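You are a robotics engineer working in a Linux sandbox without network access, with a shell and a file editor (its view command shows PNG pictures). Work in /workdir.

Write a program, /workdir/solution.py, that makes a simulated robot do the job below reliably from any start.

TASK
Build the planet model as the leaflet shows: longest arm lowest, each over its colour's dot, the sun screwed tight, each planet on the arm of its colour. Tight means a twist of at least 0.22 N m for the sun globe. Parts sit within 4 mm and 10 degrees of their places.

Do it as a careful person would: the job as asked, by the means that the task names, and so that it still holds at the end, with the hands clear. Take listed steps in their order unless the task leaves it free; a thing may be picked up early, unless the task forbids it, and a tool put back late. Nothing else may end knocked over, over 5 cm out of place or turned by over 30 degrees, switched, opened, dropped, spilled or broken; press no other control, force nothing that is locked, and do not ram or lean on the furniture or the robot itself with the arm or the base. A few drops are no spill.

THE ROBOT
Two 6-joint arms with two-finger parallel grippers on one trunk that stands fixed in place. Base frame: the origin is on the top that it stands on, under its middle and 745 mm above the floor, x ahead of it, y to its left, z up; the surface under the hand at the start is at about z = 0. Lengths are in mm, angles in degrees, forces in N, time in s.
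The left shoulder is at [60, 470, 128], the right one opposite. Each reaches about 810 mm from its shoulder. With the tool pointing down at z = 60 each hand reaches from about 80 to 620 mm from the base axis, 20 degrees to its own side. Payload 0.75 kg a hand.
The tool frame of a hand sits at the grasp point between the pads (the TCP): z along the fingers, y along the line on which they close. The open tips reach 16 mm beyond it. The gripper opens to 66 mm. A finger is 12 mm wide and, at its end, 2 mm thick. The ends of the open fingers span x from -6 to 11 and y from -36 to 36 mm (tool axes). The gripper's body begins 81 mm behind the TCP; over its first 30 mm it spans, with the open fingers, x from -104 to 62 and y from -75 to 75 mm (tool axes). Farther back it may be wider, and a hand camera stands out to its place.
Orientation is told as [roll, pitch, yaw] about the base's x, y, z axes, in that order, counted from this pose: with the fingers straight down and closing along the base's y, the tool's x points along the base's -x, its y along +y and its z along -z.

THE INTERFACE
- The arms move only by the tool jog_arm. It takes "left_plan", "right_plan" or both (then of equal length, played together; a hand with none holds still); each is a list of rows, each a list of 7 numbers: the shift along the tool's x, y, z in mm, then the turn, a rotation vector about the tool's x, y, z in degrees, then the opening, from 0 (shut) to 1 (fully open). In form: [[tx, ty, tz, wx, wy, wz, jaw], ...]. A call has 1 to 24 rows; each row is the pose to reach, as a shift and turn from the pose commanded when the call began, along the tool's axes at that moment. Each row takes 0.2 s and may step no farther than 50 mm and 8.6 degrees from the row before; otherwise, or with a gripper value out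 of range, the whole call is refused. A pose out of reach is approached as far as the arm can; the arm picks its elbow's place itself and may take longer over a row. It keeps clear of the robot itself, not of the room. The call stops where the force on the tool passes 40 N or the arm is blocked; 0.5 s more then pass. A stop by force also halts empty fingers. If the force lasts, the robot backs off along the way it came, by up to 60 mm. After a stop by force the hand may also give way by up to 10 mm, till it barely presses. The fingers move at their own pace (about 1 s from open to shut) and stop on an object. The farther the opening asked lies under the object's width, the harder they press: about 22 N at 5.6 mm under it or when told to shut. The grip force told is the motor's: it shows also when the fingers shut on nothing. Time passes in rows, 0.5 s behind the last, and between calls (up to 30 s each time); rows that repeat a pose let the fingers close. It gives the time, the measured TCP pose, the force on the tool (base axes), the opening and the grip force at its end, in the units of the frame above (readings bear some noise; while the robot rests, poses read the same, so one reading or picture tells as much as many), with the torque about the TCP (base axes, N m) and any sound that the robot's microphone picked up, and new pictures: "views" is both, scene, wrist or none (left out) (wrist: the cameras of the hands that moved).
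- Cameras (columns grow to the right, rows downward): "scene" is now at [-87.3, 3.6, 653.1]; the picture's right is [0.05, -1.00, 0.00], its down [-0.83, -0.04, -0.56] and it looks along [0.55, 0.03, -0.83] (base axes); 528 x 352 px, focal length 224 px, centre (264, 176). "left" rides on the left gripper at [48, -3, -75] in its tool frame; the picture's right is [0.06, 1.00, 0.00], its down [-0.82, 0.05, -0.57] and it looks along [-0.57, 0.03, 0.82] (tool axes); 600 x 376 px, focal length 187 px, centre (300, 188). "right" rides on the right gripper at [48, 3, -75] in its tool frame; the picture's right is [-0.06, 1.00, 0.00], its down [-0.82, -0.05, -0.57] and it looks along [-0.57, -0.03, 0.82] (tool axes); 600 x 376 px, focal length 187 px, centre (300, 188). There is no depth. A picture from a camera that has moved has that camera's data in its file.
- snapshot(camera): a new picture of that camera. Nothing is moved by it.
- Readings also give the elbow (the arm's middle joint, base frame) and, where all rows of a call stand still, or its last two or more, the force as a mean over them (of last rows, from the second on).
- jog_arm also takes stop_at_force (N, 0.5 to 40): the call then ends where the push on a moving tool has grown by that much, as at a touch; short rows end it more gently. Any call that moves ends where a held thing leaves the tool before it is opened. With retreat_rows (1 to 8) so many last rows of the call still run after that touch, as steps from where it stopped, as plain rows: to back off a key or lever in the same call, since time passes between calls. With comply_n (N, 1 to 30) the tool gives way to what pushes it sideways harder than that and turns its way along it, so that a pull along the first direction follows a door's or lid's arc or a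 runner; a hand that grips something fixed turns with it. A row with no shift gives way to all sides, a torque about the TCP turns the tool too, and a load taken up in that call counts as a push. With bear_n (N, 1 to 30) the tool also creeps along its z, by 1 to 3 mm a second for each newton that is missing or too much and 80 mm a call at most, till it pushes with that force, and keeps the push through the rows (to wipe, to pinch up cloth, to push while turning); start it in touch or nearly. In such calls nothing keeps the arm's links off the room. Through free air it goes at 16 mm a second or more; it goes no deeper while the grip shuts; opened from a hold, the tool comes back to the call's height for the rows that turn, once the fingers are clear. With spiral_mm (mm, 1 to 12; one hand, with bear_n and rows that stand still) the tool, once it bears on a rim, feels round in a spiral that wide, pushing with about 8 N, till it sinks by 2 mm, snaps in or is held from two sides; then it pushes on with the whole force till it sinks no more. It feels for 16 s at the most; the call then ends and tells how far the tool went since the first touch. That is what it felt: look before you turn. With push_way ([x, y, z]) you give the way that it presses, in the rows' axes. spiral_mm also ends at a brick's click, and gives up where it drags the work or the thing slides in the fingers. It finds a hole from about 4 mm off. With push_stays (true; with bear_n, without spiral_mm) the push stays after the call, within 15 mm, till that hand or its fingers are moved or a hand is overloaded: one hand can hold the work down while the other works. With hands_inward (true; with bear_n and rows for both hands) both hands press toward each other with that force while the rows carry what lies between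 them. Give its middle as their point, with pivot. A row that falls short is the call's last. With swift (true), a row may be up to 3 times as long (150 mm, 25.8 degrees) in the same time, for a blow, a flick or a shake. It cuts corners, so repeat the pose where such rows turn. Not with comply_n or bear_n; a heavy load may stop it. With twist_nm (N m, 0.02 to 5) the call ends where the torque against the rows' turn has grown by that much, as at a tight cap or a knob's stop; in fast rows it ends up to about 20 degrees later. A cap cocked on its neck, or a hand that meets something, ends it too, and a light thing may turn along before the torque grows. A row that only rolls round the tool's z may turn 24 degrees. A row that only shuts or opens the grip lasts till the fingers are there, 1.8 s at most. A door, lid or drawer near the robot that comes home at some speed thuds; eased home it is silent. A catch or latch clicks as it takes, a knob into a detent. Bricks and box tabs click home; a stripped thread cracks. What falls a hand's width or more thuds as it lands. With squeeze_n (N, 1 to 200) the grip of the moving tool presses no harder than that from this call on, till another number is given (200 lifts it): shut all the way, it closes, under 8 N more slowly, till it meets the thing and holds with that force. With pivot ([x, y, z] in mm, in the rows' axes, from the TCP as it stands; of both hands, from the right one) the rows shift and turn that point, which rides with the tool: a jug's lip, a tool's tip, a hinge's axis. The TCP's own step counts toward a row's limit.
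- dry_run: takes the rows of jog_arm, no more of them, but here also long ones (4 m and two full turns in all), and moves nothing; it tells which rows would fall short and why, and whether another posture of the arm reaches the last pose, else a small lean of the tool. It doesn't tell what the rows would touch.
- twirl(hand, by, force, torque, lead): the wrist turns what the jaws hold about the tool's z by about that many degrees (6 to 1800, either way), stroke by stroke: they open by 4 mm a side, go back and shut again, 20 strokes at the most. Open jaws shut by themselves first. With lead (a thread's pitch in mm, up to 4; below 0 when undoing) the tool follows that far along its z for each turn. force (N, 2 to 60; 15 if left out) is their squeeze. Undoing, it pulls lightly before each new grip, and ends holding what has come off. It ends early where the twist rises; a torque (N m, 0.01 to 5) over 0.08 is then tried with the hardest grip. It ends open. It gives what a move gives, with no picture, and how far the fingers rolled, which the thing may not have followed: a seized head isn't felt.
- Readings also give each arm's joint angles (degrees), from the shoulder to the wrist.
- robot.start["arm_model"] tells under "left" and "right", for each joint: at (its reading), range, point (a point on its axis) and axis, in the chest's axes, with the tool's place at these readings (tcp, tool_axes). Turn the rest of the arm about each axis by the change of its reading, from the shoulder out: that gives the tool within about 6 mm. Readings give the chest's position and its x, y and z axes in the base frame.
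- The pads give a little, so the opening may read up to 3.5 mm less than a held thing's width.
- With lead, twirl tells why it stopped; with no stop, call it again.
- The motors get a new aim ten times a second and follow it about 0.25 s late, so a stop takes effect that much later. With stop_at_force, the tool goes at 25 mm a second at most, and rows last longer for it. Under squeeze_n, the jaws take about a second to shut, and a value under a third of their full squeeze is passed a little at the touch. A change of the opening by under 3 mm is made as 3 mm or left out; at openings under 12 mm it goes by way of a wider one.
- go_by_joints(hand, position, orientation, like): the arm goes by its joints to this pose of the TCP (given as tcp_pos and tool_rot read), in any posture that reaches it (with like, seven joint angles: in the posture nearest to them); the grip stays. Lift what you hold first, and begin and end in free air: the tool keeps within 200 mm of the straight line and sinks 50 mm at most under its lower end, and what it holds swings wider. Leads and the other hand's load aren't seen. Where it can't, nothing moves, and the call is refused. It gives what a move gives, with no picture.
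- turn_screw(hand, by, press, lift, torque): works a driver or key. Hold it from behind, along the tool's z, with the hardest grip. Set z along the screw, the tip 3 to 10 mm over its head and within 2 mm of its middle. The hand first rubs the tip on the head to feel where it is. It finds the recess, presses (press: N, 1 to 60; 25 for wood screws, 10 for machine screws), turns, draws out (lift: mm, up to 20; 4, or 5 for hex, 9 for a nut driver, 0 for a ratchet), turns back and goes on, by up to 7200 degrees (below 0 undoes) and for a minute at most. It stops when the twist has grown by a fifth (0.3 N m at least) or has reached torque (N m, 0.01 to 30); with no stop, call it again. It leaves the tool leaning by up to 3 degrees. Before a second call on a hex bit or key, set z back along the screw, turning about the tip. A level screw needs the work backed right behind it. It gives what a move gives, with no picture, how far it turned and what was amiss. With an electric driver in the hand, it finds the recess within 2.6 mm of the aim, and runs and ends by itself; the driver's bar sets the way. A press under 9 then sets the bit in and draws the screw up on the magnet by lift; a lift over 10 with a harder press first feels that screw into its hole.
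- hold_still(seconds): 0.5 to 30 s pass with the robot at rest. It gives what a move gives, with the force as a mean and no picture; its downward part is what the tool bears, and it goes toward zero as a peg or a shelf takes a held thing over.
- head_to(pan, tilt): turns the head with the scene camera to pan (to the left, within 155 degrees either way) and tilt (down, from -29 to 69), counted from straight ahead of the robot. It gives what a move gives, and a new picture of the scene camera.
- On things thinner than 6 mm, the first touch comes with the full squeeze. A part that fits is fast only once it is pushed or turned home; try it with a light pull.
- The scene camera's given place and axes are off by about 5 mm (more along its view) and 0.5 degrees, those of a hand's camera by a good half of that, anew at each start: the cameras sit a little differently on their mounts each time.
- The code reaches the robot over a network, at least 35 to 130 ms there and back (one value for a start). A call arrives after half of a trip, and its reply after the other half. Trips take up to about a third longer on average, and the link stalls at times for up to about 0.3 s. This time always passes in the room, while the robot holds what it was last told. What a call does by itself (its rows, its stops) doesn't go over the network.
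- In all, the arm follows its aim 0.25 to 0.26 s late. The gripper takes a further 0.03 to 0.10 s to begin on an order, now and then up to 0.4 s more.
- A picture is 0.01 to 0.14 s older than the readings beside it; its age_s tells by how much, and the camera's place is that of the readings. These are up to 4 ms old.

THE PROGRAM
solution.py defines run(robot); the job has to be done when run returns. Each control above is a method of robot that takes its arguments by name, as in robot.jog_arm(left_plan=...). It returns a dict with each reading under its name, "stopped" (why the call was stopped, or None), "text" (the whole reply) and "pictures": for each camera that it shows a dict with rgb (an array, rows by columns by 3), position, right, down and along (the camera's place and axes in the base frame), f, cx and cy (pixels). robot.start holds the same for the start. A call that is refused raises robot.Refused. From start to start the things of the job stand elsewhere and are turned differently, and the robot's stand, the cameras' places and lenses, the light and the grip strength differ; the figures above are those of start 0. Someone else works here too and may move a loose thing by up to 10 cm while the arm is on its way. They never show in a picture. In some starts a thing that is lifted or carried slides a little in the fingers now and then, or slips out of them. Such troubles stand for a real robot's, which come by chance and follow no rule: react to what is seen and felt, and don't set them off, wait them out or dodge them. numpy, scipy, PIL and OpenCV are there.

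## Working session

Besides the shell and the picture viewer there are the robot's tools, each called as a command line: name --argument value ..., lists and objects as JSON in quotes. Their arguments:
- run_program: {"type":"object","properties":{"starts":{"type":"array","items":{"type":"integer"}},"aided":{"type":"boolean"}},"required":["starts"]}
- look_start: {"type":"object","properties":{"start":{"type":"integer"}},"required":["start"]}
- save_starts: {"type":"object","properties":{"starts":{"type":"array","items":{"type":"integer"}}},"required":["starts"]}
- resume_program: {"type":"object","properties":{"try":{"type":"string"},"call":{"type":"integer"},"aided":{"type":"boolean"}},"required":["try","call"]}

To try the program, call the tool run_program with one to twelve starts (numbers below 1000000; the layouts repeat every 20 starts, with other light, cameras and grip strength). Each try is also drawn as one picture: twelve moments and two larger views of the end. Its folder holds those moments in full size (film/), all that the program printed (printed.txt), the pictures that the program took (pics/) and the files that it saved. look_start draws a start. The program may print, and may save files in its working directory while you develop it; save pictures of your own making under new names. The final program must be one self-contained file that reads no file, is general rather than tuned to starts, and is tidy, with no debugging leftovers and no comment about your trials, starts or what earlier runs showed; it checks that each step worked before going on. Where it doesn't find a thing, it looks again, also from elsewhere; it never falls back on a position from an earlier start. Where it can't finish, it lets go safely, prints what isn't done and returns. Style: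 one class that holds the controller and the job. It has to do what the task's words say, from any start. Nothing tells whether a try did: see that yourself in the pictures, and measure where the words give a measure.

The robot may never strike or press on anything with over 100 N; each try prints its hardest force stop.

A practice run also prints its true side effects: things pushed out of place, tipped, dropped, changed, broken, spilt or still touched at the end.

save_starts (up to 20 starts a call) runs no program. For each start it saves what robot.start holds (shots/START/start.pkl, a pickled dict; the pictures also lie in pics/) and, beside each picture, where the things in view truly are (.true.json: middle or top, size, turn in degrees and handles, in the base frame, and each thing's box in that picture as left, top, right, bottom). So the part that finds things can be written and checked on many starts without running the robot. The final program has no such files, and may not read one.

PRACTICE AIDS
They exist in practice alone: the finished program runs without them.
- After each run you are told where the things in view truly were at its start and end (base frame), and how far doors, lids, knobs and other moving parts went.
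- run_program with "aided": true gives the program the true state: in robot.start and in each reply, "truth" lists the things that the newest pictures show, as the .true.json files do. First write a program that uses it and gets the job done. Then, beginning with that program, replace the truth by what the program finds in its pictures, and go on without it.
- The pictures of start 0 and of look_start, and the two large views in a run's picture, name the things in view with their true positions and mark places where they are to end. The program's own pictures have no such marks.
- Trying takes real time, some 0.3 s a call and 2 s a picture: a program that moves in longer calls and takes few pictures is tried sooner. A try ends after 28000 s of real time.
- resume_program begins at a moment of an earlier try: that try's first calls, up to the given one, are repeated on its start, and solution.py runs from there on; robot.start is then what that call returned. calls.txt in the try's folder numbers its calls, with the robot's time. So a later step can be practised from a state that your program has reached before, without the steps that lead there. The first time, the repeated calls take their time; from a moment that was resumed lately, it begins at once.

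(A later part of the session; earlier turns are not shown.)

```bash
cd /workdir && cat src/20_camera.py src/30_parts.py
```

```text
    # ------------------------------------------------------------------ cameras

    @staticmethod
    def stated_camera(picture):
        left, _, right = np.linalg.svd(np.array([picture["right"], picture["down"], picture["along"]]).T)
        return frame(picture["position"], left @ right)

    def view(self, camera):
        """The newest picture of a camera, with the joint readings that go with it."""
        picture = self.reading["pictures"][camera]
        view = {"camera": camera, "image": picture["rgb"].astype(np.float32), "f": picture["f"],
                "middle": np.array([picture["cx"], picture["cy"]]) - 0.5, "pose": self.stated_camera(picture)}
        if camera != "scene":
            view["angles"] = self.inverse(camera, view["pose"] @ inv(self.mount[camera]), self.joints(camera))
            view["width"] = self.reading[camera + "_gripper_width"]
            self.place_view(view)
        return view

    def place_view(self, view):
        hand = view["camera"]
        view["tool"] = self.true_pose(hand, view["angles"])
        view["pose"] = view["tool"] @ self.mount[hand] @ nudge(self.errors[hand][9:])

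    def look(self, camera):
        self.reading = {**self.reading, **self.robot.snapshot(camera=camera)}
        return self.view(camera)

    @staticmethod
    def project(view, points):
        local = (np.asarray(points) - view["pose"][:3, 3]) @ view["pose"][:3, :3]
        return local[..., :2] / np.maximum(local[..., 2:], 1.0) * view["f"] + view["middle"]

    @staticmethod
    def rays(view, pixels):
        flat = (np.asarray(pixels, float) - view["middle"]) / view["f"]
        return unit(np.concatenate([flat, np.ones(flat.shape[:-1] + (1,))], -1) @ view["pose"][:3, :3].T)

    def on_level(self, view, pixels, height):
        """Where the rays through these pixels meet a level plane."""
        rays, eye = self.rays(view, pixels), view["pose"][:3, 3]
        return eye + rays * (height - eye[2]) / np.minimum(rays[..., 2:], -0.02)

    @staticmethod
    def sample(image, pixels):
        """Values of a picture at sub-pixel places; NaN outside it."""
        flat = pixels.reshape(-1, 2)[:, ::-1].T
        layers = image.reshape(image.shape[:2] + (-1,))
        values = [ndimage.map_coordinates(layers[..., i], flat, order=1, cval=np.nan) for i in range(layers.shape[2])]
        return np.stack(values, -1).reshape(pixels.shape[:-1] + image.shape[2:])

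    # ------------------------------------------------------------------ the base

    @staticmethod
    def dot_places():
        return np.array([heading(angle) * radius + UP * DISC_TOP for angle, radius, _ in DOTS.values()])

    def search_base(self, view, near, span):
        """Rough pose of the base within `span` of a place, by its dark disc and its ring of dots."""
        cell, half = 2.0, span + 110
        grid = np.mgrid[-half:half:cell, -half:half:cell]
        points = np.stack([near[0] + grid[1], near[1] + grid[0], np.full_like(grid[0], DISC_TOP)], -1)
        plan = cv2.GaussianBlur(np.nan_to_num(self.sample(view["image"], self.project(view, points))), (0, 0), 1.2)
        red, blue, top = plan[..., 0], plan[..., 2], plan.max(2)
        navy = (blue > red * 1.15 + 1) & (top < 95) & (blue > 16)
        wood = (red > blue * 1.2) & (top > 45)
        if navy.sum() < 500:
            return None
        radius = np.hypot(*np.mgrid[-55:56, -55:56]) * cell
        disc = cv2.filter2D(np.float32(navy - 1.5 * wood), -1, np.float32(radius < 97), borderType=0)
        disc += 2 * cv2.filter2D(np.float32(1.0 * wood - navy), -1, np.float32(radius > 101), borderType=0) * 0.5
        row, column = np.unravel_index(disc.argmax(), disc.shape)
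        ground = np.median(plan[navy], 0)
        shade = plan / (plan.sum(2, keepdims=True) + 1e-3)
        bright = np.clip(norm(plan - ground, axis=2) / 40, 0, 1) * (top > 1.3 * ground.max())
        around = cv2.blur(np.float32(navy), (15, 15))
        maps = [np.pad(cv2.dilate(np.float32(bright * np.minimum(around * 3, 1) * np.exp(
            -(norm(shade - np.array(colour) / sum(colour), axis=2) / 0.1) ** 2)), np.ones((3, 3))), 60)
            for _, _, colour in DOTS.values()]
        best = (0, None)
        for angle in range(0, 360, 2):
            cells = np.round(self.dot_places() @ rot([0, 0, angle]).T / cell).astype(int)
            score = sum(m[row + y + 50:row + y + 71, column + x + 50:column + x + 71] for m, (x, y, _) in zip(maps, cells))
            score = cv2.GaussianBlur(score, (0, 0), 1)
            if score.max() > best[0]:
                y, x = np.unravel_index(score.argmax(), score.shape)
                place = [near[0] - half + (column + x - 10) * cell, near[1] - half + (row + y - 10) * cell, 0]
                best = (score.max(), frame(place, [0, 0, angle]))
        return best[1] if best[0] > 1.5 else None

    def find_dots(self, view, base, reach):
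        """Indices and exact pixels of the dots that show, searched within `reach` of where `base` puts them."""
        spokes = heading(np.arange(0, 360, 15.0))
        radii = np.arange(DOT_RADIUS - reach, DOT_RADIUS + reach, 0.25)
        basis, every = np.c_[spokes[:, :2], np.ones(len(spokes))], np.arange(len(spokes))
        indices, pixels = [], []
        for index, middle in enumerate(self.dot_places()):
            good = np.zeros(1)
            for _ in range(2):
                lines = self.sample(view["image"], self.project(view, apply(base, middle + radii[:, None] * spokes[:, None])))
                if np.isnan(lines).any():
                    good = np.zeros(1)
                    break
                inner = np.median(lines[:, :3].reshape(-1, 3), 0)
                outer = np.median(lines[:, -8:-4].reshape(-1, 3), 0)
                share = (lines - outer) @ (inner - outer) / (norm(inner - outer) ** 2 + 1e-6)
                edge = np.argmax(share < 0.5, 1)
                good = (edge > 2) & (edge < len(radii) - 7) & (norm(inner - outer) > 20)
                edge = np.clip(edge, 1, len(radii) - 7)
                good &= norm(lines[every, edge + 6] - outer, axis=1) < 0.3 * norm(inner - outer)
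                if good.sum() < 10:
                    break
                found = radii[edge] - 0.25 * (0.5 - share[every, edge]) / (share[every, edge - 1] - share[every, edge] + 1e-9)
                for _ in range(3):
                    circle = np.linalg.lstsq(basis[good], found[good], rcond=None)[0]
                    miss = abs(found - basis @ circle)
                    good &= miss < max(0.35, 2.5 * np.median(miss[good]))
                middle = middle + [circle[0], circle[1], 0]
            if good.sum() >= 14 and abs(circle[2] - DOT_RADIUS) < 0.9:
                indices.append(index)
                pixels.append(self.project(view, apply(base, middle)))
        return np.array(indices, int), np.array(pixels).reshape(-1, 2)

    def sight_base(self, view, guess, tilt=0.02):
        """Fits the base to the dots in one picture; returns its pose there and the dots, or None."""
        pose = guess
        for reach in (7, 5, 4):
            indices, pixels = self.find_dots(view, pose, reach)
            if len(indices) < 3:
                return None
            dots = self.dot_places()[indices]

            def misses(six):
                seen = self.project(view, apply(guess @ nudge(six), dots)) - pixels
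                return np.r_[seen.ravel(), six * [0.002, 0.002, tilt / 3, tilt, tilt, 0.002]]

            fit = least_squares(misses, np.zeros(6), loss="soft_l1", f_scale=0.2)
            pose = guess @ nudge(fit.x)
        good = norm(fit.fun[:-6].reshape(-1, 2), axis=1) < 0.5
        return (pose, indices[good], pixels[good]) if good.sum() >= 3 else None

    def solve_calibration(self, hand, sightings):
        """Fits the arm's errors and the base's places to sightings of the dots; returns cost, errors and last place."""
        guesses = {sighting["stand"]: sighting["base"] for sighting in sightings}
        spread = np.r_[0.6, 0.6, 0.6, 3, 3, 3, 15, 15, 15, 3, 3, 4, 0.35, 0.35, 0.35, np.full(3 * len(guesses), 80)]
        first = self.forward(hand, self.first_angles[hand])

        def base_of(values, stand):
            x, y, yaw = values[15 + 3 * stand:][:3]
            return frame(guesses[stand][:3, 3] * [1, 1, 0] + [x, y, 0], [0, 0, azimuth(guesses[stand][:3, 0]) + yaw])

        def misses(values):
            out = [values / spread, (self.true_pose(hand, self.first_angles[hand], values) - first)[:3, 3] / 3]
            for sighting in sightings:
                pose = self.true_pose(hand, sighting["angles"], values) @ self.mount[hand] @ nudge(values[9:15])
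                dots = apply(base_of(values, sighting["stand"]), self.dot_places()[sighting["dots"]])
                out.append((self.project({**sighting, "pose": pose}, dots) - sighting["pixels"]).ravel() / 0.2)
            return np.concatenate(out)

        start = np.r_[self.errors[hand], np.zeros(3 * len(guesses))]
        fit = least_squares(misses, least_squares(misses, start, x_scale=spread, max_nfev=6).x,
                            loss="soft_l1", f_scale=2.0, x_scale=spread, max_nfev=8)
        return 2 * fit.cost, fit.x[:15], base_of(fit.x, sightings[-1]["stand"])

    def park(self, hand):
        self.travel(hand, frame([330, np.sign(SHOULDER[hand][1]) * 420, 290], tool_turn(0, 0)))

    def calibrate(self, hand):
        """Looks at the base from several sides and postures to learn where the hand and its camera truly are."""
        sightings, cost = [], 0.0
        # turn of the view, its slant from the vertical, its distance, and the sideways tip of the hand
        for turn, slant, distance, tip in ((0, 30, 330, 0), (-55, 25, 300, 10), (-100, 15, 270, -8), (-30, 45, 330, -15),
                                           (0, 15, 260, 0), (35, 45, 330, 15), (100, 15, 270, 8), (55, 25, 300, -10)):
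            middle = self.base[:3, 3]
            direction = azimuth(middle - SHOULDER[hand]) + turn
            eye = middle + distance * (UP * np.cos(np.radians(slant)) - heading(direction) * np.sin(np.radians(slant)))
            for back in range(0, 200, 20):
                place = eye - back * unit((middle - SHOULDER[hand]) * [1, 1, 0])
                sight = unit(middle - place)
                side = unit(np.cross(sight, heading(direction)))
                aim = frame(place, np.c_[-side, np.cross(sight, -side), sight]) @ frame(turn=[-18, 0, 0])
                pose = aim @ frame(turn=[0, 0, tip]) @ inv(self.mount[hand])
                if self.posture(hand, pose) is not None:
                    break
            else:
                continue
            view = self.travel(hand, pose, look=True)
            sightings, cost = self.add_sighting(view, sightings, cost)
        if len(sightings) < 4:
            raise Trouble(f"the {hand} camera doesn't see the base")
        self.white[hand] = np.nanmedian([sighting["white"] for sighting in sightings], 0)

    def add_sighting(self, view, sightings, cost):
        """Takes a picture of the base into the calibration, allowing that the base may have been moved."""
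        hand, rough = view["camera"], self.search_base(view, self.base[:3, 3], 140)
        seen = None if rough is None else self.sight_base(view, rough)
        if not seen or len(seen[1]) < 4:
            self.note("no sighting", hand)
            return sightings, cost
        colours = dict(zip(seen[1], self.sample(cv2.blur(view["image"], (3, 3)), seen[2])))
        new = {**view, "image": None, "base": seen[0], "dots": seen[1], "pixels": seen[2],
               "white": colours.get(list(DOTS).index("white"), np.full(3, np.nan))}
        stand = sightings[-1]["stand"] if sightings else 0
        choices = [sightings + [{**new, "stand": stand}]]
        fits = [self.solve_calibration(hand, choices[0])]
        if sightings and fits[0][0] > cost + 80:
            choices.append(sightings + [{**new, "stand": stand + 1}])
            fits.append(self.solve_calibration(hand, choices[1]))
        pick = int(len(fits) > 1 and fits[1][0] < fits[0][0] - 60)
        cost, self.errors[hand], self.base = fits[pick]
        self.note("sighting", hand, len(seen[1]), [round(fit[0]) for fit in fits], self.base[:2, 3], self.errors[hand])
        return choices[pick], cost

    # ------------------------------------------------------------------ finding the parts

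    def prepare(self, view):
        """Adds to a hand's picture its colour measures and the mask of what the fingers leave free."""
        if "free" in view:
            return
        light = (cv2.GaussianBlur(view["image"], (0, 0), 0.5) + 6) / np.float32(self.white[view["camera"]] + 6)
        logs = np.log(light)
        view["measures"] = logs.mean(2), logs[..., 0] - logs[..., 1], logs[..., 2] - logs[..., 1]
        # contrasts as the eye sees them, to choose an edge, and in linear light, to place it
        opponents = np.float32([[1, 0.5, 0.2], [-1, 0.5, 0.2], [0, -1, 0.2]])
        linear = cv2.GaussianBlur((view["image"] / np.float32(self.white[view["camera"]])) ** 2, (0, 0), 0.5)
        view["contrasts"] = np.dstack([light @ opponents, linear @ opponents])
        view["tones"], (view["free"], view["plain"]) = {}, np.ones((2, *light.shape[:2]), np.float32)
        for side in (-1, 1):
            for piece in (FINGER[:2], FINGER[1:]):
                corners = [[x, side * (view["width"] / 2 + y), z] for z, *spans in piece for x in spans[:2] for y in spans[2:]]
                hull = cv2.convexHull(np.float32(self.project(view, apply(view["tool"], corners))))
                cv2.fillConvexPoly(view["free"], np.int32(hull), 0.0)
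        for dot in self.dot_places():
            corners = apply(self.base, dot + circle(DOT_RADIUS + 3))
            if apply(inv(view["pose"]), corners)[:, 2].min() > 20:
                cv2.fillConvexPoly(view["plain"], np.int32(self.project(view, corners)), 0.0)
        view["free"] = cv2.erode(view["free"], np.ones((5, 5)), borderValue=0)

    def tone(self, view, material):
        """For each pixel, how well its colour suits a material, from 0 to 1."""
        self.prepare(view)
        if material not in view["tones"]:
            bright, red, blue = view["measures"]
            strength = np.hypot(red, blue)
            if material in HUES:
                hue, spread, least = HUES[material]
                off = wrap(np.degrees(np.arctan2(blue, red)) - hue) / spread
                tone = np.exp(-0.25 * off ** 4 / (1 + 0.25 * off ** 2)) * soft(strength - least, 0.12) * soft(bright + 2.1, 0.2)
                for marking in MARKINGS.get(material, ()):
                    tone = np.maximum(tone, cv2.dilate(np.float32(tone), np.ones((9, 9))) * self.tone(view, marking))
                tone = cv2.morphologyEx(np.float32(tone), cv2.MORPH_CLOSE, np.ones((5, 5)))
            elif material == "hole":
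                around = cv2.morphologyEx(bright, cv2.MORPH_CLOSE, cv2.getStructuringElement(cv2.MORPH_ELLIPSE, (9, 9)))
                tone = soft(around - bright - 0.55, 0.15) * soft(around + 1.0, 0.15) * soft(cv2.blur(red - blue, (11, 11)) - 0.2, 0.08)
            else:
                paler = blue - 0.35 * bright
                wood = np.float32((abs(paler + 0.16) < 0.13) & (bright > -0.9) & (red > 0.03) & (red < 0.25))
                paler -= (cv2.blur(paler * wood, (41, 41)) - 0.16 * 0.05) / (cv2.blur(wood, (41, 41)) + 0.05)
                tone = soft(0.19 - strength, 0.04) * (soft(bright + 0.5, 0.12) * soft(paler - 0.07, 0.03) if material == "white"
                                                      else soft(-0.3 - bright, 0.1) * soft(bright + 1.6, 0.2) * soft(paler - 0.2, 0.06))
            view["tones"][material] = np.float32(tone)
        return view["tones"][material]

    def probe(self, view, material, points):
        """How well the picture suits a material at these points of the room, and whether it shows them."""
        tone = self.tone(view, material)
        pixels = np.nan_to_num(self.project(view, points))
        column, row = (np.clip(pixels[..., i] + 0.5, 0, tone.shape[1 - i] - 1).astype(int) for i in (0, 1))
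        return tone[row, column], view["free"][row, column] * view["plain"][row, column]

    def evidence(self, views, groups):
        """Mean support for each of many guesses; a group is (material, points by guess, weight)."""
        score = 0.0
        for material, points, weight in groups:
            total = count = 0.0
            for view in views:
                places = points(view) if callable(points) else points
                tone, shown = self.probe(view, material, places)
                shown = shown * np.minimum(260 / norm(places[:, :1] - view["pose"][:3, 3], axis=2), 1.3) ** 3
                total, count = total + (tone * shown).mean(1), count + shown.mean(1)
            score = score + weight * total / (count + 0.12)
        return score

    def ball_evidence(self, views, material, radius, centres, inner=(0.45, 0.78)):
        def rings(shares):
            flat = np.vstack([circle(share * radius, 0, 8) for share in shares])[:, :2]
            return lambda view: centres[:, None] + flat @ across(centres - view["pose"][:3, 3])

        return self.evidence(views, [(material, rings(inner), 1.0), (material, rings([1.15 + 2 / radius]), -1.0)])

    def arm_evidence(self, views, colour, turns, middles):
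        """Support for an arm with these turns and these middles of its hub."""
        reach, height = ARMS[colour]
        line = np.linspace([19, 0, 2], [reach - 4, 0, 2], 9)
        cup = [[reach, 0, height - 3], [reach, 0, height - 10]]
        hub = np.vstack([circle(10.5, HUB_HEIGHT - 1, 7), circle(10.5, 4, 3)])
        beside = np.vstack([line[1::2] + [0, 9, 5], line[1::2] - [0, 9, -5], [[reach + 13, 0, 2]]])
        groups = [(colour, line, 0.45), (colour, cup, 0.2), ("brass", hub, 0.35), (colour, beside, -0.3),
                  ("brass", circle(22, 5, 8)[1:], -0.2)]
        return self.evidence(views, [(material, middles[:, None] + (np.array(points) - UP * HUB_HEIGHT / 2) @ turns.transpose(0, 2, 1), weight)
                                     for material, points, weight in groups])

    def peaks(self, views, material, radius, heights, near, count):
        """The likeliest centres of round things of a material, near a place or on the whole table."""
        (x0, y0), (x1, y1) = ((50, -640), (570, 640)) if near is None else (near[:2] - 25, near[:2] + 25)
        grid = np.stack(np.meshgrid(np.arange(x0, x1, 4.0), np.arange(y0, y1, 4.0), heights), -1).reshape(-1, 3)
        grid[:, 2] += DISC_TOP * self.on_disc(grid)
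        grid = grid[self.evidence(views, [(material, grid[:, None] + circle(0.7 * radius, 0, 2), 1.0)]) > 0.2]
        scores, found = self.ball_evidence(views, material, radius, grid), []
        while len(found) < count and len(grid) and scores.max() > 0.1:
            found.append(grid[scores.argmax()])
            far = norm(grid[:, :2] - found[-1][:2], axis=1) > 1.5 * radius
            grid, scores = grid[far], scores[far]
        return found

    @staticmethod
    def climb(score, start, spread, rounds=5):
        """Improves a guess by random trials that close in on it; returns it with its score."""
        random, best = np.random.default_rng(0), np.array(start, float)
        for index in range(rounds):
            trials = best + random.normal(size=(160, len(best))) * spread * 0.65 ** index
            trials[0] = best
            best = trials[np.argsort(-score(trials))[:6]].mean(0)
        return best, float(score(best[None])[0])

    def search_arm(self, views, colour, hubs):
        """Rough pose and score of an arm whose hub is at one of these places, lying flat, aslant or on its side."""
        def score(guesses):
            turns = Rotation.from_euler("ZYX", guesses[:, 3:], degrees=True).as_matrix()
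            aslant = np.minimum(abs(guesses[:, 4]) + abs(guesses[:, 5]), 20)
            return self.arm_evidence(views, colour, turns, guesses[:, :3]) - 0.002 * aslant

        lies = [(z, pitch, 0) for z in (6, 13.5) for pitch in (-20, -10, 0, 10, 20)] + [(z, 0, roll) for z in (14, 22) for roll in (-90, 90)]
        guesses = np.array([[*hub[:2], z, yaw, pitch, roll] for hub in hubs for z, pitch, roll in lies for yaw in range(0, 360, 3)])
        if not len(guesses):
            return None, 0.0
        scores, results = score(guesses), []
        for _ in range(4):
            guess = guesses[scores.argmax()]
            results.append(self.climb(score, guess, [2, 2, 2.5, 1.5, 3, 4]))
            scores[(norm(guesses[:, :2] - guess[:2], axis=1) < 10) & (abs(wrap(guesses[:, 3] - guess[3])) < 10)
                   & (guesses[:, 5] == guess[5])] = -1
        best, value = max(results, key=lambda result: result[1])
        return frame(best[:3], Rotation.from_euler("ZYX", best[3:], degrees=True).as_matrix()) @ frame(-UP * HUB_HEIGHT / 2), value

    def search_ball(self, views, colour, near=None):
        """Rough centre and score of a globe."""
        radius = GLOBES[colour]
        centres = self.peaks(views, colour, radius, radius + np.array([0, 4, 8, 12, 17, 22]), near, 4)
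        results = [self.climb(lambda trials: self.ball_evidence(views, colour, radius, trials), centre, [2, 2, 2.5]) for centre in centres]
        return max(results, key=lambda result: result[1], default=(None, 0.0))

    def search_peg(self, views, colour, centre, expected=UP, floor=-2.0):
        """The axis of a globe, from its peg to its top, and how clearly the peg shows."""
        radius = GLOBES[colour]
        material, length = ("sun", NECK_LENGTH) if colour == "sun" else ("brass", PEG_LENGTH)
        index = np.arange(3000)
        rise = 1 - (2 * index + 1) / len(index)
        axes = np.vstack([expected, heading(index * 137.508) * np.sqrt(1 - rise ** 2)[:, None] + UP * rise[:, None]])
        axes = axes[centre[2] - axes[:, 2] * (radius + length) > floor]
        points = centre - axes[:, None] * (radius + np.array([2.5, 5, 7.5, length - 2, length + 4]))[:, None]
        score = np.zeros(len(axes))
        for view in views:
            sight = centre - view["pose"][:3, 3]
            depth = (points - centre) @ unit(sight)
            aside = norm(points - centre - depth[..., None] * unit(sight), axis=2) * norm(sight) / (norm(sight) + depth)
            open_view = (aside > radius + 1) | ((depth < 0) & (colour not in ("sun", "yellow", "orange")))
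            tone, shown = self.probe(view, material, points)
            score += (open_view * shown * (tone - [0.3, 0.3, 0.3, 0.3, 0])) @ [1, 1, 1, 1, -1] * min(200 / norm(sight), 1.3) ** 2
        best = np.argmax(score + 0.6 * axes @ expected)
        return axes[best], score[best]

    def outline(self, view, solids, pose):
        """Points on the visible outline of each solid, with the outward directions in the picture."""
        eye, hulls = apply(inv(pose), view["pose"][:3, 3]), []
        for material, corners, radius in solids:
            if material in ("rim", "far rim") and (norm(eye) > 230 or eye[2] < 0.6 * norm(eye)):
                continue
            if radius:
                share = (radius / norm(corners[0] - eye)) ** 2
                corners = corners[0] + (eye - corners[0]) * share + circle(radius * np.sqrt(abs(1 - share)), 0, 48)[:, :2] @ across(corners[0] - eye)
            if apply(inv(view["pose"]) @ pose, corners)[:, 2].min() < 25:
                continue
            pixels = self.project(view, apply(pose, corners))
            order = cv2.convexHull(np.float32(pixels), returnPoints=False).ravel()
            corners, pixels = corners[np.r_[order, order[0]]], pixels[np.r_[order, order[0]]]
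            normals = unit(np.diff(pixels, axis=0))[:, ::-1] * [1, -1]
            run = np.r_[0, np.cumsum(norm(np.diff(pixels, axis=0), axis=1))]
            at = np.interp(np.arange(0.7, run[-1], 1.5), run, np.arange(len(run)))
            side = at.astype(int)
            points = corners[side] + (corners[side + 1] - corners[side]) * (at - side)[:, None]
            seen, shown = self.project(view, apply(pose, points)), np.ones(len(points), bool)
            outside = [(seen @ outward.T - (places * outward).sum(1)).max(1) for places, outward in hulls]
            if material == "far rim":
                shown = outside[-1] < -2.5
            else:
                shown = np.all([shown] + [distance > 1.2 for distance in outside], 0)
                hulls.append((pixels[:-1], normals))
            if material and shown.any():
                yield material, points[shown], normals[side][shown]

    def find_edges(self, view, material, pixels, normals, reach):
        """How far outward from each pixel the material's edge lies, how sure that is, and whether it is in view."""
        steps = np.arange(-reach - 1.5, reach + 1.6, 0.5)
        lines = pixels[:, None] + steps[:, None] * normals[:, None]
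        rim = material in ("rim", "far rim")
        tone, colour = self.sample(self.tone(view, "brass" if rim else material), lines), self.sample(view["contrasts"], lines)
        change = np.nan_to_num(colour[:, 3:-1] - colour[:, 1:-3])
        slope, linear = norm(change[..., :3], axis=2), norm(change[..., 3:], axis=2)
        fall = np.nan_to_num(np.maximum(tone[:, :-6], tone[:, 6:]) if rim else tone[:, :-6] - tone[:, 6:])
        peak = (slope[:, 1:-1] >= slope[:, :-2]) & (slope[:, 1:-1] >= slope[:, 2:])
        sure = peak * np.minimum(slope[:, 1:-1] / 0.06, 1) * np.clip(fall / 0.35, 0, 1)
        best, every = (sure * np.sqrt(slope[:, 1:-1]) * np.exp(-0.5 * (steps[3:-3] / reach) ** 2)).argmax(1), np.arange(len(pixels))
        top = np.clip(best + (linear[every, best + 2] > linear[every, best + 1]) - (linear[every, best] > linear[every, best + 1]), 0, len(steps) - 7)
        before, here, after = (linear[every, top + i] for i in range(3))
        offsets = steps[3:-3][top] + np.clip(0.25 * (before - after) / (before - 2 * here + after - 1e-9), -0.35, 0.35)
        shown = self.sample(view["free"], pixels) > 0.9
        return offsets, sure[every, best] * shown, shown

    def fit(self, views, solids, pose, spread, reaches=(3.0, 2.0, 1.5, 1.5), axes=None):
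        """Fits a part's outline to the edges in the pictures; returns its pose and the share of the outline found.

        `spread` is how far it may shift along and turn about its own axes, or those of the pose `axes`.
        """
        turn = np.kron(np.eye(2), np.eye(3) if axes is None else pose[:3, :3].T @ axes[:3, :3])
        six, stiff, support = np.zeros(6), turn @ np.diag(1 / np.array(spread, float) ** 2) @ turn.T, 0.0
        for reach in reaches:
            rows = []
            for view in views:
                for material, points, normals in self.outline(view, solids, pose @ nudge(six)):
                    pixels = self.project(view, apply(pose @ nudge(six), points))
                    slopes = [((self.project(view, apply(pose @ nudge(six + step), points)) - pixels) * normals).sum(1) / 0.05
                              for step in np.eye(6) * 0.05]
                    offsets, sure, shown = self.find_edges(view, material, pixels, normals, reach)
                    rows.append(np.c_[np.array(slopes).T, offsets, sure * min(1, 6 / np.sqrt(shown.sum() + 1)), sure, shown])
            if not rows:
                break
            rows, step = np.vstack(rows), np.zeros(6)
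            slopes, offsets, weights, sure, shown = rows[:, :6], *rows[:, 6:].T
            for _ in range(6):
                trust = weights / (1 + ((offsets - slopes @ step) / (0.25 * reach)) ** 2) / 0.7 ** 2
                step = np.linalg.solve(slopes.T @ (slopes * trust[:, None]) + stiff, slopes.T @ (trust * offsets) - stiff @ six)
            six += step
            support = ((abs(offsets - slopes @ step) < 1) & (sure > 0.3)).sum() / (shown.sum() + 10)
        return pose @ nudge(six), support

    def locate(self, part, views, near=None):
        """Pose of a loose part in these pictures, near a place or anywhere on the table; None if it doesn't show."""
        kind, colour = part
        solids = solids_of(part)
        if kind == "arm":
            pose, score = self.search_arm(views, colour, self.peaks(views, "brass", HUB_RADIUS, [8, 16], near, 14 if near is None else 2))
            if score < 0.45:
                return None
            pose, support = self.fit(views, solids, pose, [3, 3, 3, 5, 5, 3])
        else:
            centre, score = self.search_ball(views, colour, near)
            if score < 0.45:
                return None
            pose, support = self.fit(views, solids if colour == "yellow" else solids[:1], frame(centre), [3, 3, 3, 0.01, 0.01, 0.01])
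            axis, clear = self.search_peg(views, colour, pose[:3, 3])
            self.note("peg", colour, axis, clear, pose[2, 3] - GLOBES[colour])
            if axis[2] < 0.87 and pose[2, 3] - GLOBES[colour] < 17 + DISC_TOP * self.on_disc(pose[:3, 3]):
                pose, support = self.fit(views, solids, frame(pose[:3, 3], upright(axis)), [2, 2, 2, 6, 6, 0.01])
        self.note("located", part, score, support, pose[:3, 3], tilt(pose))
        return pose if support > 0.3 else None

    def on_disc(self, points):
        return norm(points[..., :2] - self.base[:2, 3], axis=-1) < DISC_RADIUS

    def find_holders(self, views):
        """The empty holders on the globes' board, by their dark holes."""
        found = self.peaks(views, "hole", 3.3, [HOLDER_TOP], None, 12)
        found = [self.climb(lambda trials: self.ball_evidence(views, "hole", 3.3, trials, (0.1, 0.4)), place, [2, 2, 1.5]) for place in found]
        return [place for place, score in found if score > 0.5 and abs(place[2] - HOLDER_TOP) < 4 and place[0] < 500]
```

```bash
cd /workdir && cat src/40_plan.py src/50_job.py
```

```text
    # ------------------------------------------------------------------ room to move

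    def obstacles(self, *skipped):
        """All that stands in the room as spheres (x, y, z, radius)."""
        poses = {**self.loose, **{part: self.base @ pose for part, pose in self.mounted.items()}, BASE: self.base}
        carried = [part for part, _ in self.held.values()]
        spheres = [placed(part, pose) for part, pose in poses.items() if part not in carried and part not in skipped]
        spheres.append([[x, y, z, 7.5] for x, y, _ in self.holders for z in (11, 16)] + [[0, 0, z, 55] for z in range(0, 600, 40)]
                       + [[x, y, z, 40] for x, y, _ in SHOULDER.values() for z in (40, 90)])
        return np.vstack(spheres)

    def floor(self, points, level):
        """Height of the ground: a given level, the base's disc, the arms' foot plates, or the slope of the leaflet."""
        plates = np.hypot(points[:, 0] - SHOULDER["left"][0], abs(points[:, 1]) - SHOULDER["left"][1]) < 98
        disc = self.on_disc(points) & all(part != BASE for part, _ in self.held.values())
        return np.maximum.reduce([np.full(len(points), level), 12.0 * plates, DISC_TOP * disc, np.minimum(1.5 * (points[:, 0] - 522), 270)])

    def gripper_room(self, tool, opening, obstacles, ground=BOARD_TOP):
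        """Smallest gap between the gripper and the room; the gripper's body is counted 5 mm larger than it is."""
        boxes = GRIPPER.copy()
        boxes[:4, :, 1] += opening / 2
        local = (obstacles[:, None, :3] - tool[:3, 3]) @ tool[:3, :3]
        local[..., 1] = abs(local[..., 1])
        gaps = norm(np.maximum(np.maximum(boxes[:, 0] - local, local - boxes[:, 1]), 0), axis=2) - obstacles[:, 3:]
        corners = np.stack([boxes[:, [x, y, z], [0, 1, 2]] * [1, side, 1] for x, y, z in np.ndindex(2, 2, 2) for side in (-1, 1)], 1)
        corners = apply(tool, corners)
        fingers, body = corners[:4].reshape(-1, 3), corners[4:].reshape(-1, 3)
        return min(gaps[:, :4].min(), gaps[:, 4:].min() - 5, (body[:, 2] - self.floor(body, BOARD_TOP + 5)).min() - 5,
                   (fingers[:, 2] - self.floor(fingers, ground)).min())

    @staticmethod
    def gap(spheres, obstacles):
        return (norm(spheres[:, None, :3] - obstacles[:, :3], axis=2) - spheres[:, 3:] - obstacles[:, 3]).min()

    def room(self, hand, tool, obstacles):
        """Smallest gap between a hand, with what it carries, and the room."""
        room = self.gripper_room(tool, self.reading[hand + "_gripper_width"], obstacles, HOLDER_TOP)
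        if hand not in self.held:
            return room
        spheres = placed(self.held[hand][0], tool @ self.held[hand][1])
        return min(room, self.gap(spheres, obstacles), (spheres[:, 2] - spheres[:, 3] - self.floor(spheres[:, :3], HOLDER_TOP)).min())

    def permitted(self, hand, tool, opening):
        """Whether a pose is in reach and, close to the robot's own body, whether the robot would go there."""
        angles = self.posture(hand, tool)
        if angles is None or min(norm(tool[:2, 3] - SHOULDER[hand][:2]), norm(tool[:2, 3])) > 215:
            return angles is not None
        origin = inv(self.forward(hand, self.command[hand]))
        steps = [origin @ self.forward(hand, way) for way in (self.above(hand, angles, 90), angles + self.dead_band(hand, angles).mean(0))]
        plan = [[*map(float, step[:3, 3]), *map(float, rotvec(step)), opening / 66] for step in steps]
        return "row 2" not in self.robot.dry_run(**{hand + "_plan": plan})["text"]

    @staticmethod
    def roll_of(hand, tool):
        """Roughly how far the wrist is rolled from its middle."""
        return abs(wrap(azimuth(-tool[:3, 0] + tool[:3, 2] * tool[2, 0]) - azimuth(tool[:3, 3] - SHOULDER[hand])))

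    # ------------------------------------------------------------------ planning grips

    def ground_under(self, part, pose):
        return DISC_TOP if part == BASE else float(np.clip(lowest(part, pose), 0, DISC_TOP))

    def grips(self, part, pose):
        """Ways to take a part: (cost, tool pose, width of what is gripped, whether it could be mounted from that grip)."""
        kind, colour = part
        tip = frame([0, 0, -16])
        if kind == "base":
            top = DISC_TOP + STACK_PITCH * sum(other[0] == "arm" for other in self.mounted)
            height, width = ((self.mounted[SUN][2, 3] - 9, 2 * GLOBES["sun"]) if SUN in self.mounted
                             else (max(top + 2.5, 70), 12 if top < 95 else 8))
            return [(0.1 * abs(lean), pose @ frame(UP * height, tool_turn(way, lean)) @ tip, width, True)
                    for way in range(30, 360, 60) for lean in (0, -15, 15, 30, 45)]
        if kind == "arm":
            reach, height = ARMS[colour]
            depth = 4.0 if colour == "purple" else 2.8
            hub = [(0.3 * abs(lean) + 0.04 * abs(way), pose @ frame(UP * (depth + abs(lean) / 12), tool_turn(way, lean)) @ tip, HUB_FLATS, True)
                   for way in (-30, 30, -150, 150) for lean in (0, -10, 10, -20, 20)]
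            cup = [(20 + 0.05 * abs(lean) + 0.02 * abs(abs(way) - 90), pose @ frame([reach, 0, height - 6], tool_turn(way, lean)) @ frame([0, 0, -14]),
                    2 * CUP_RADIUS, False) for way in range(-150, 181, 30) for lean in (0, -20, 20, -40, 40, -50, 50, -60, 60)]
            return hub + cup
        radius, start = GLOBES[colour], azimuth(pose[:3, 2]) if tilt(pose) > 1 else 0
        width, beyond = 2 * (RING_RADIUS if colour == "yellow" else radius), min(0.45 * radius + 1, 9)
        tools = [frame(pose[:3, 3], tool_turn(start + way, lean)) @ frame([0, 0, beyond - 16])
                 for way in range(0, 360, 15) for lean in range(-36, 49, 6)]
        grips = []
        for tool in tools:
            axis = pose[:3, 2] @ tool[:3, :3]
            slant = np.degrees(np.arctan2(-axis[0], -axis[2]))
            if colour == "sun":
                grips.append((0.1 * abs(slant), tool, width, abs(slant) < 1 and abs(axis[1]) < 0.02))
            elif abs(axis[1]) < 0.15 or colour != "yellow":
                grips.append((0.1 * abs(slant - 0.7 * radius - 18) + 20 * abs(axis[1]), tool, width, self.peg_shows(colour, axis)))
        return [grip for grip in grips if abs(pose[:3, 2] @ grip[1][:3, 1]) < 0.5 or tilt(pose) > 100]

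    @staticmethod
    def peg_shows(colour, axis):
        """Whether the hand's camera sees the peg of a held globe whose axis points this way in the tool's frame."""
        return abs(axis[1]) < 0.3 and 3 + 1.3 * GLOBES[colour] < np.degrees(np.arctan2(-axis[0], -axis[2])) < 62

    def picks(self, hand, part, direct):
        """Grips that the hand can take now, the best first: (tool pose, width, opening)."""
        pose = self.base if part == BASE else self.loose[part]
        obstacles, ground, options = self.obstacles(part), self.ground_under(part, pose), []
        own = placed(part, pose)
        for cost, tool, width, mountable in self.grips(part, pose):
            if mountable != direct or tool[2, 2] > -0.6:
                continue
            cost += 0.02 * self.roll_of(hand, tool) + sum(
                12 for other, failed in self.failed_grips if other == part and norm(rotvec(inv(failed) @ tool)) < 25)
            for spare in (16, 10, 6):
                opening = min(width + spare, 66)
                room = min(self.gripper_room(tool, opening, obstacles, ground - 1), self.gripper_room(tool, opening, own, -50) + 2)
                if room > 1.5:
                    room = min(self.gripper_room(backed(tool, back), opening, obstacles, -50) for back in (0, 22, 45))
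                    options += [(cost + 0.4 * (16 - spare) + max(0, 10 - room), tool, width, opening)] * int(room > 1.5)
        for _, tool, width, opening in sorted(options, key=lambda option: option[0])[:150]:
            if self.posture(hand, backed(tool, 45)) is not None and self.permitted(hand, tool, opening):
                yield tool, width, opening

    def seat_of(self, part):
        """Where a part belongs, in the base's frame."""
        kind, colour = part
        if kind == "arm":
            return frame(UP * (DISC_TOP + STACK_PITCH * list(ARMS).index(colour)), [0, 0, DOTS[colour][0]])
        if part == SUN:
            return frame(UP * (DISC_TOP + STACK_PITCH * len(ARMS) + NECK_LENGTH + GLOBES["sun"]))
        reach, height = ARMS[colour]
        arm = self.mounted.get(("arm", colour), self.seat_of(("arm", colour)))
        return frame(apply(arm, [reach, 0, height]) + UP * GLOBES[colour])

    def mounting(self, hand, part, grip, width):
        """The best pose of a part in its seat, for a part that is held like this; None if there is none."""
        seat, obstacles, options = self.base @ self.seat_of(part), self.obstacles(part), []
        rise = POST_TOP + 12 - seat[2, 3] if part[0] == "arm" else 30
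        for yaw in [0] if part[0] == "arm" else range(0, 360, 10):
            pose = seat @ frame(turn=[0, 0, yaw])
            tool = pose @ inv(grip)
            opening = min(width + 8, 66)
            room = min(self.gripper_room(way, opening, obstacles, DISC_TOP) for way in (tool, backed(tool, 25), raised(tool, rise)))
            if room > 3 or part[0] == "arm":
                options.append((0.04 * self.roll_of(hand, tool) + max(0, 15 - room), pose, tool))
        for _, pose, tool in sorted(options, key=lambda option: option[0]):
            if self.posture(hand, raised(tool, rise), 4.0) is not None and self.permitted(hand, tool, width):
                return pose
        return None

    def resting(self, hand, part, grip, width):
        """A free place on the table where a part that is held like this can be put down; None if there is none."""
        obstacles, options = self.obstacles(part), []
        spots = np.array([[x, y, 0, 0] for x in range(130, 460, 20) for y in range(-560, 570, 20)], float)
        away = norm(spots[:, :2] - SHOULDER[hand][:2], axis=1)
        spots = spots[(away > 230) & (away < 480) & (norm(spots[:, :2] - self.base[:2, 3], axis=1) > DISC_RADIUS + 45)]
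        free = (norm(spots[:, None, :2] - obstacles[:, :2], axis=2) - obstacles[:, 3]).min(1)
        slants = (0, 45, 60) if part in PLANETS else (0,)
        for spot in spots[np.argsort(-free)[:60:3], :3]:
            for yaw in range(0, 360, 30):
                for slant in slants:
                    across_fingers = upright(grip[:3, 2]).T @ unit(np.cross(grip[:3, 2], [1, 0, 0]))
                    turn = rot([0, 0, yaw]) @ rot(across_fingers * slant) @ upright(grip[:3, 2]).T @ grip[:3, :3]
                    turn = rot([0, 0, yaw]) if part[0] == "arm" else turn
                    pose = frame(spot + UP * (4 - lowest(part, frame(turn=turn))), turn)
                    tool = pose @ inv(grip)
                    room = self.gap(placed(part, pose), obstacles)
                    if room > 15 and tool[2, 2] < -0.5 and self.gripper_room(tool, min(width + 12, 66), obstacles, 3) > 0.5:
                        options.append((0.03 * self.roll_of(hand, tool) + 0.3 * max(0, 60 - room) + 0.1 * slant, pose, tool))
        for _, pose, tool in sorted(options, key=lambda option: option[0])[:200]:
            hub_near = part[0] != "arm" or abs(wrap(azimuth(pose[:3, 0]) - azimuth(pose[:3, 3] - SHOULDER[hand]))) < 130
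            if hub_near and placed(part, pose)[:, 0].max() < 490 and self.posture(hand, raised(tool, 60)) is not None \
                    and self.permitted(hand, tool, width):
                return pose
        return None

    def plan_pick(self, hand, part, direct):
        """A grip from which the part can be mounted (direct) or at least be put down in a better way; or None."""
        tried = []
        for tool, width, opening in self.picks(hand, part, direct):
            grip = inv(tool) @ self.loose[part]
            likeness = grip[:3, :3] if part[0] == "arm" else grip[:3, 2]
            if any(abs(likeness - other).max() < 0.02 for other in tried):
                continue
            if (self.mounting if direct else self.resting)(hand, part, grip, width) is not None:
                return tool, width, opening
            tried.append(likeness)
            if len(tried) > 12:
                break
        return None

    def good_stands(self):
        """Poses for the base from which both hands can work on it, the best first."""
        loose = np.vstack([placed(part, pose) for part, pose in self.loose.items()] + [[[x, y, z, 25] for x, y, z in self.holders + [(0, 0, 0)]]])
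        globes = np.vstack([placed(part, pose) for part, pose in self.loose.items() if part[0] == "globe"] + [[[0, 0, 0, 90]]])
        arms = np.array([heading(DOTS[colour][0]) * reach * share for colour, (reach, _) in ARMS.items() for share in (0.7, 1)])
        options = []
        for x, y, yaw in np.mgrid[220:311:10, -50:51:10, 0:360:15].reshape(3, -1).T:
            pose = frame([x, y, 0], [0, 0, yaw])
            spans = [norm(pose[:2, 3] - shoulder[:2]) for shoulder in SHOULDER.values()]
            rim = (norm(loose[:, :2] - [x, y], axis=1) - loose[:, 3]).min() - DISC_RADIUS
            tips = apply(pose, arms)[:, :2]
            beside = (norm(tips[:, None] - globes[:, :2], axis=2) - globes[:, 3]).min()
            cost = (max(0, spans[0] - 505) + 1.5 * max(0, spans[1] - 500) + max(0, 35 - rim) + 20 * max(0, 8 - rim)
                    + 0.5 * max(0, 70 - beside) + 0.3 * max(0, norm(tips - SHOULDER["right"][:2], axis=1).max() - 600)
                    + 0.01 * abs(wrap(yaw - azimuth(self.base[:3, 0]))))
            options.append((cost, pose))
        return [pose for _, pose in sorted(options, key=lambda option: option[0])[:60]]

    # ------------------------------------------------------------------ looking around

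    def survey(self, hand):
        """Pictures of the hand's side of the table."""
        side, views = np.sign(SHOULDER[hand][1]), []
        for x, y in ((400, 400), (400, 190), (270, 190), (140, 190), (170, 360), (270, 400)):
            for lean in (0, 15, 30):
                pose = frame([x, side * y, 220], tool_turn(0, lean))
                if self.posture(hand, pose) is not None:
                    views.append(self.travel(hand, pose, look=True))
                    break
        return views

    def take_stock(self, hand, parts):
        """Looks over a hand's side of the table for these parts."""
        self.grip(hand, 66)
        views = self.survey(hand)
        for part in parts:
            pose = self.locate(part, views)
            if pose is not None:
                self.loose[part] = pose
        self.park(hand)
        return views

    def aimed_at(self, hand, place, direction, slant, distance):
        """A reachable pose from which the hand's camera sees a place between the fingers, or None."""
        for tip in (0, 10, -10, 20, 30):
            for farther in (0, 30, 60):
                turn = tool_turn(direction, slant + tip - 24)
                sight = UP * np.cos(np.radians(slant + tip)) - heading(direction) * np.sin(np.radians(slant + tip))
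                pose = frame(place + sight * (distance + farther) - turn @ self.mount[hand][:3, 3], turn)
                if self.room(hand, pose, self.obstacles()) > 20 and self.permitted(hand, pose, 66):
                    return pose
        return None

    def look_at(self, hand, place, turns=(45, -45), slant=28, distance=175):
        """Pictures of a place from several sides."""
        outward, views = azimuth(place - SHOULDER[hand]), []
        for turn in turns:
            poses = (self.aimed_at(hand, place, outward + turn * share, slant, distance) for share in (1, 0.6, 0.2, 1.6))
            pose = next((pose for pose in poses if pose is not None), None)
            if pose is not None:
                views.append(self.travel(hand, pose, look=True))
        return views

    def hand_for(self, place):
        return min(SHOULDER, key=lambda hand: norm(place[:2] - SHOULDER[hand][:2]))

    def use(self, hand):
        """Clears the way for a hand by parking the other one."""
        other = next(name for name in SHOULDER if name != hand)
        if abs(self.tool(other)[1, 3]) < 400 or self.tool(other)[2, 3] < 250:
            self.park(other)
        return hand

    def inspect(self, part):
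        """Looks closely at a loose part, searching for it if it isn't where it was; returns the hand and its pictures."""
        usual = "left" if part[0] == "arm" else "right"
        for search in (None, usual, next(hand for hand in SHOULDER if hand != usual)):
            if search:
                self.loose.pop(part, None)
                self.take_stock(self.use(search), [other for other in PARTS if other not in self.mounted
                                                   and (other == part or (other[0] == "arm") == (search == "left"))])
            if part in self.loose:
                place = self.loose[part][:3, 3]
                hand = self.use(usual if norm(place[:2] - SHOULDER[usual][:2]) < 640 else self.hand_for(place))
                self.grip(hand, 66)
                views = self.look_at(hand, place)
                pose = self.locate(part, views, place) if views else None
                if pose is not None:
                    self.loose[part] = pose
                    return hand, views
        raise Trouble(f"{name_of(part)} is nowhere to be seen")

    def find_base(self):
        """Rough pose of the base, from the head's camera."""
        for pan, pitch in ((0, 56), (20, 62), (-20, 62), (0, 69), (0, 45)):
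            self.reading = {**self.reading, **self.robot.head_to(pan=pan, tilt=pitch)}
            base = self.search_base(self.view("scene"), [310, 20], 230)
            if base is not None:
                self.base = base
                return
        raise Trouble("the base is nowhere to be seen")

    def update_base(self, view):
        """Measures the base in a hand's picture; returns how far it was from where it was thought to be."""
        seen = self.sight_base(view, frame(self.base[:3, 3] * [1, 1, 0], [0, 0, azimuth(self.base[:3, 0])]), 0.5)
        if seen is None or len(seen[1]) < 5:
            indices, pixels = self.find_dots(view, self.base, 4)
            misses = norm(self.project(view, apply(self.base, self.dot_places()[indices])) - pixels, axis=1)
            if len(indices) and np.median(misses) < 0.8:
                self.note("base stays", misses)
                return 0.0
            rough = self.search_base(view, self.base[:3, 3], 140)
            again = None if rough is None else self.sight_base(view, rough, 0.5)
            seen = again if again and (seen is None or len(again[1]) > len(seen[1])) else seen
        if seen is None:
            raise Trouble("the base's dots don't show")
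        moved, self.base = norm(seen[0][:2, 3] - self.base[:2, 3]), seen[0]
        self.note("base", len(seen[1]), self.base[:3, 3], azimuth(self.base[:3, 0]), tilt(self.base))
        return moved

    def look_at_base(self, hand):
        for turn in (0, 50, -50):
            try:
                for view in self.look_at(hand, self.base[:3, 3] + UP * DISC_TOP, [turn], 20, 250):
                    self.update_base(view)
                    return view
            except Trouble:
                self.park(hand)
                self.find_base()
        raise Trouble("the base can't be measured")

    # ------------------------------------------------------------------ taking and putting down

    def close_on(self, hand, part, pose, tool, width):
        """Moves in from just before a grip, closes the fingers and checks that they hold the part."""
        grip = inv(tool) @ pose
        self.glide(hand, backed(tool, 22), 12)
        self.settle(hand, backed(tool, 22), (0, 0, 12), 0.7, 3.0, 2.0, 3)
        self.glide(hand, tool, 6, rest=1)
        short = (inv(self.tool(hand)) @ tool)[2, 3]
        if short < 4:
            self.settle(hand, tool, (0, 0, 12), 0.5, 0.8, 1.5, 3)
            short = (inv(self.tool(hand)) @ tool)[2, 3]
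        self.note("at grip", (inv(self.tool(hand)) @ tool)[:3, 3])
        self.failed_grips.append((part, tool))
        if short > 2.5:
            raise Trouble(f"the fingers can't get down to {name_of(part)}")
        grip = inv(self.tool(hand)) @ pose
        reached = self.grip(hand, 0)
        self.note("gripped", part, reached, width, self.reading[hand + "_grasp_force"])
        if not -4.0 < reached - width < 4.5:
            raise Trouble(f"the fingers missed {name_of(part)}")
        self.failed_grips.pop()
        self.held[hand] = (part, frame([0, -grip[1, 3], 0]) @ grip if part[0] == "globe" else grip)

    def pick(self, hand, part, views, tool, width, opening):
        """Takes a loose part and lifts it."""
        before = self.loose[part]
        self.travel(hand, backed(tool, 45))
        views = views + [self.look(hand)]
        near, support = self.fit(views[-1:], solids_of(part), before, [3, 3, 1, 2, 2, 2], (5, 3, 2))
        if support < 0.25 or norm(near[:3, 3] - before[:3, 3]) > 6:
            raise Trouble(f"{name_of(part)} is no longer where it was")
        turning = [1.5, 1.5, 1.5] if part[0] == "arm" else [0.01] * 3
        pose = self.fit(views + views[-1:], solids_of(part)[:1 if part[0] == "globe" and part[1] != "yellow" else None],
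                        before, [2, 2, 2, *turning], (2, 1.5))[0]
        self.note("pick", part, before[:3, 3], near[:3, 3], pose[:3, 3], support, tilt(pose))
        self.loose[part] = pose
        self.grip(hand, opening)
        self.close_on(hand, part, pose, pose @ inv(before) @ tool, width)
        if part in PLANETS and abs(pose[2, 3] - GLOBES[part[1]] - HOLDER_TOP) < 4:
            self.holders.append(pose[:3, 3])
        self.glide(hand, raised(self.tool(hand), 16), 4)
        self.follow(hand, self.swing(hand, self.joints(hand), self.above(hand, self.joints(hand), 40)), rest=1)
        self.see_held(hand, self.look(hand))

    def see_held(self, hand, view):
        """Measures how the hand holds its part; returns whether a globe's peg showed."""
        part, grip = self.held[hand]
        solids, pose, shows = solids_of(part), view["tool"] @ grip, False
        if part[0] == "arm":
            spread, reaches = [2, 1, 2, 0.7, 4, 1.5], (3, 2, 1.5, 1.2)
            fits = [self.fit([view], solids, pose, spread, reaches, view["tool"])]
            if fits[0][1] < 0.68:
                pivot = view["tool"] @ frame([0, 0, 13])
                fits += [self.fit([view], solids, pivot @ frame([x, 0, z], [0, slip, 0]) @ inv(pivot) @ pose, spread, (4, *reaches), view["tool"])
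                         for x, z in ((0, 0), (-3.5, 0), (3.5, 0), (0, 3.5)) for slip in (0, -9, 9, -20, 20, -33, 33)]
            pose, support = max(fits, key=lambda fit: fit[1] + 0.05 * (fit is fits[0]))
        else:
            pose, support = self.fit([view], solids[:3 if part[1] == "yellow" else 1], pose,
                                     [4, 4, 4] + [6 if part[1] == "yellow" else 0.01] * 2 + [0.01], (8, 5, 3, 1.5, 1.5))
            if part != SUN:
                axis, clear = self.search_peg([view], part[1], pose[:3, 3], pose[:3, 2], -np.inf)
                shows = clear > 1.0
                self.note("held peg", axis @ view["tool"][:3, :3], clear)
                if shows:
                    pose, support = self.fit([view], solids, frame(pose[:3, 3], upright(axis)), [2, 2, 2, 6, 6, 0.01], (3, 2, 1.5, 1.5))
        grip = inv(view["tool"]) @ pose
        self.note("held", part, grip[:3, 3], grip[:3, 2], azimuth(grip[:3, 0]), support, self.reading[hand + "_gripper_width"])
        if support < 0.25 or self.reading[hand + "_gripper_width"] < 4:
            raise Trouble(f"{name_of(part)} isn't in the fingers")
        self.held[hand] = (part, grip)
        return shows

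    def let_go(self, hand, spare=10):
        """Opens the fingers a little and draws the hand back along them."""
        self.held.pop(hand, None)
        self.grip(hand, self.reading[hand + "_gripper_width"] + spare)
        for distance in (40, 25, 12):
            if self.posture(hand, backed(self.tool(hand), distance), 1.0) is not None:
                self.glide(hand, backed(self.tool(hand), distance), 7)
                break

    def put_down(self, hand):
        """Lays the held part on a free place of the table."""
        part, grip = self.held[hand]
        pose = self.resting(hand, part, grip, self.reading[hand + "_gripper_width"])
        if pose is None:
            raise Trouble(f"there is no place to put {name_of(part)} down")
        tool = pose @ inv(grip)
        self.travel(hand, raised(tool, 45))
        self.glide(hand, raised(tool, 9), 8, rest=1)
        for level in (1.5, -7):
            self.glide(hand, raised(tool, level), 2, rest=1)
            if self.tool(hand)[2, 3] - tool[2, 3] > level + 1.8:
                break
        self.loose[part] = self.tool(hand) @ grip
        self.note("put down", part, self.loose[part][:3, 3], tilt(self.loose[part]))
        self.glide(hand, raised(self.tool(hand), 0.3), 2)
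        self.let_go(hand, 12)

    def move_base(self):
        """Carries the base to a place where both hands can work on it."""
        hands = sorted(SHOULDER, key=lambda hand: norm(self.base[:2, 3] - SHOULDER[hand][:2]))
        for hand in hands:
            self.grip(self.use(hand), 66)
            self.look_at_base(hand)
            options = list(self.picks(hand, BASE, True))
            for stand in self.good_stands():
                for tool, width, opening in options:
                    goal = stand @ inv(self.base) @ tool
                    turn = wrap(azimuth(stand[:3, 0]) - azimuth(self.base[:3, 0]))
                    way = [frame(self.base[:3, 3] * (1 - share) + stand[:3, 3] * share + UP * 22, rot([0, 0, turn * share]) @ self.base[:3, :3])
                           @ inv(self.base) @ tool for share in np.linspace(0, 1, 7)]
                    angles = [self.posture(hand, pose, 4.0) for pose in way + [backed(goal, 40)]]
                    if all(each is not None for each in angles) and abs(np.diff(angles, axis=0)).max() < 60:
                        return self.carry_base(hand, tool, width, opening, way)
        raise Trouble("the base is out of reach")

    def carry_base(self, hand, tool, width, opening, way):
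        before = self.base
        self.travel(hand, backed(tool, 45))
        if self.update_base(self.look(hand)) > 8:
            raise Trouble("the base has been moved")
        self.grip(hand, opening)
        self.close_on(hand, BASE, self.base, self.base @ inv(before) @ tool, width)
        grip = self.held[hand][1]
        path = [self.posture(hand, pose, 1.0) for pose in way]
        self.follow(hand, list(np.linspace(self.joints(hand), path[0], 6)[1:]))
        self.follow(hand, [angles for start, end in zip(path, path[1:]) for angles in np.linspace(start, end, 5)[1:]], rest=2)
        self.note("base carried", (self.tool(hand) @ grip)[:3, 3])
        self.follow(hand, list(np.linspace(path[-1], self.posture(hand, raised(way[-1], -22), 0.0), 8)[1:]), rest=2)
        self.base = self.tool(hand) @ grip
        self.let_go(hand, 16)
        self.grip(hand, 66)
        self.look_at_base(hand)
```

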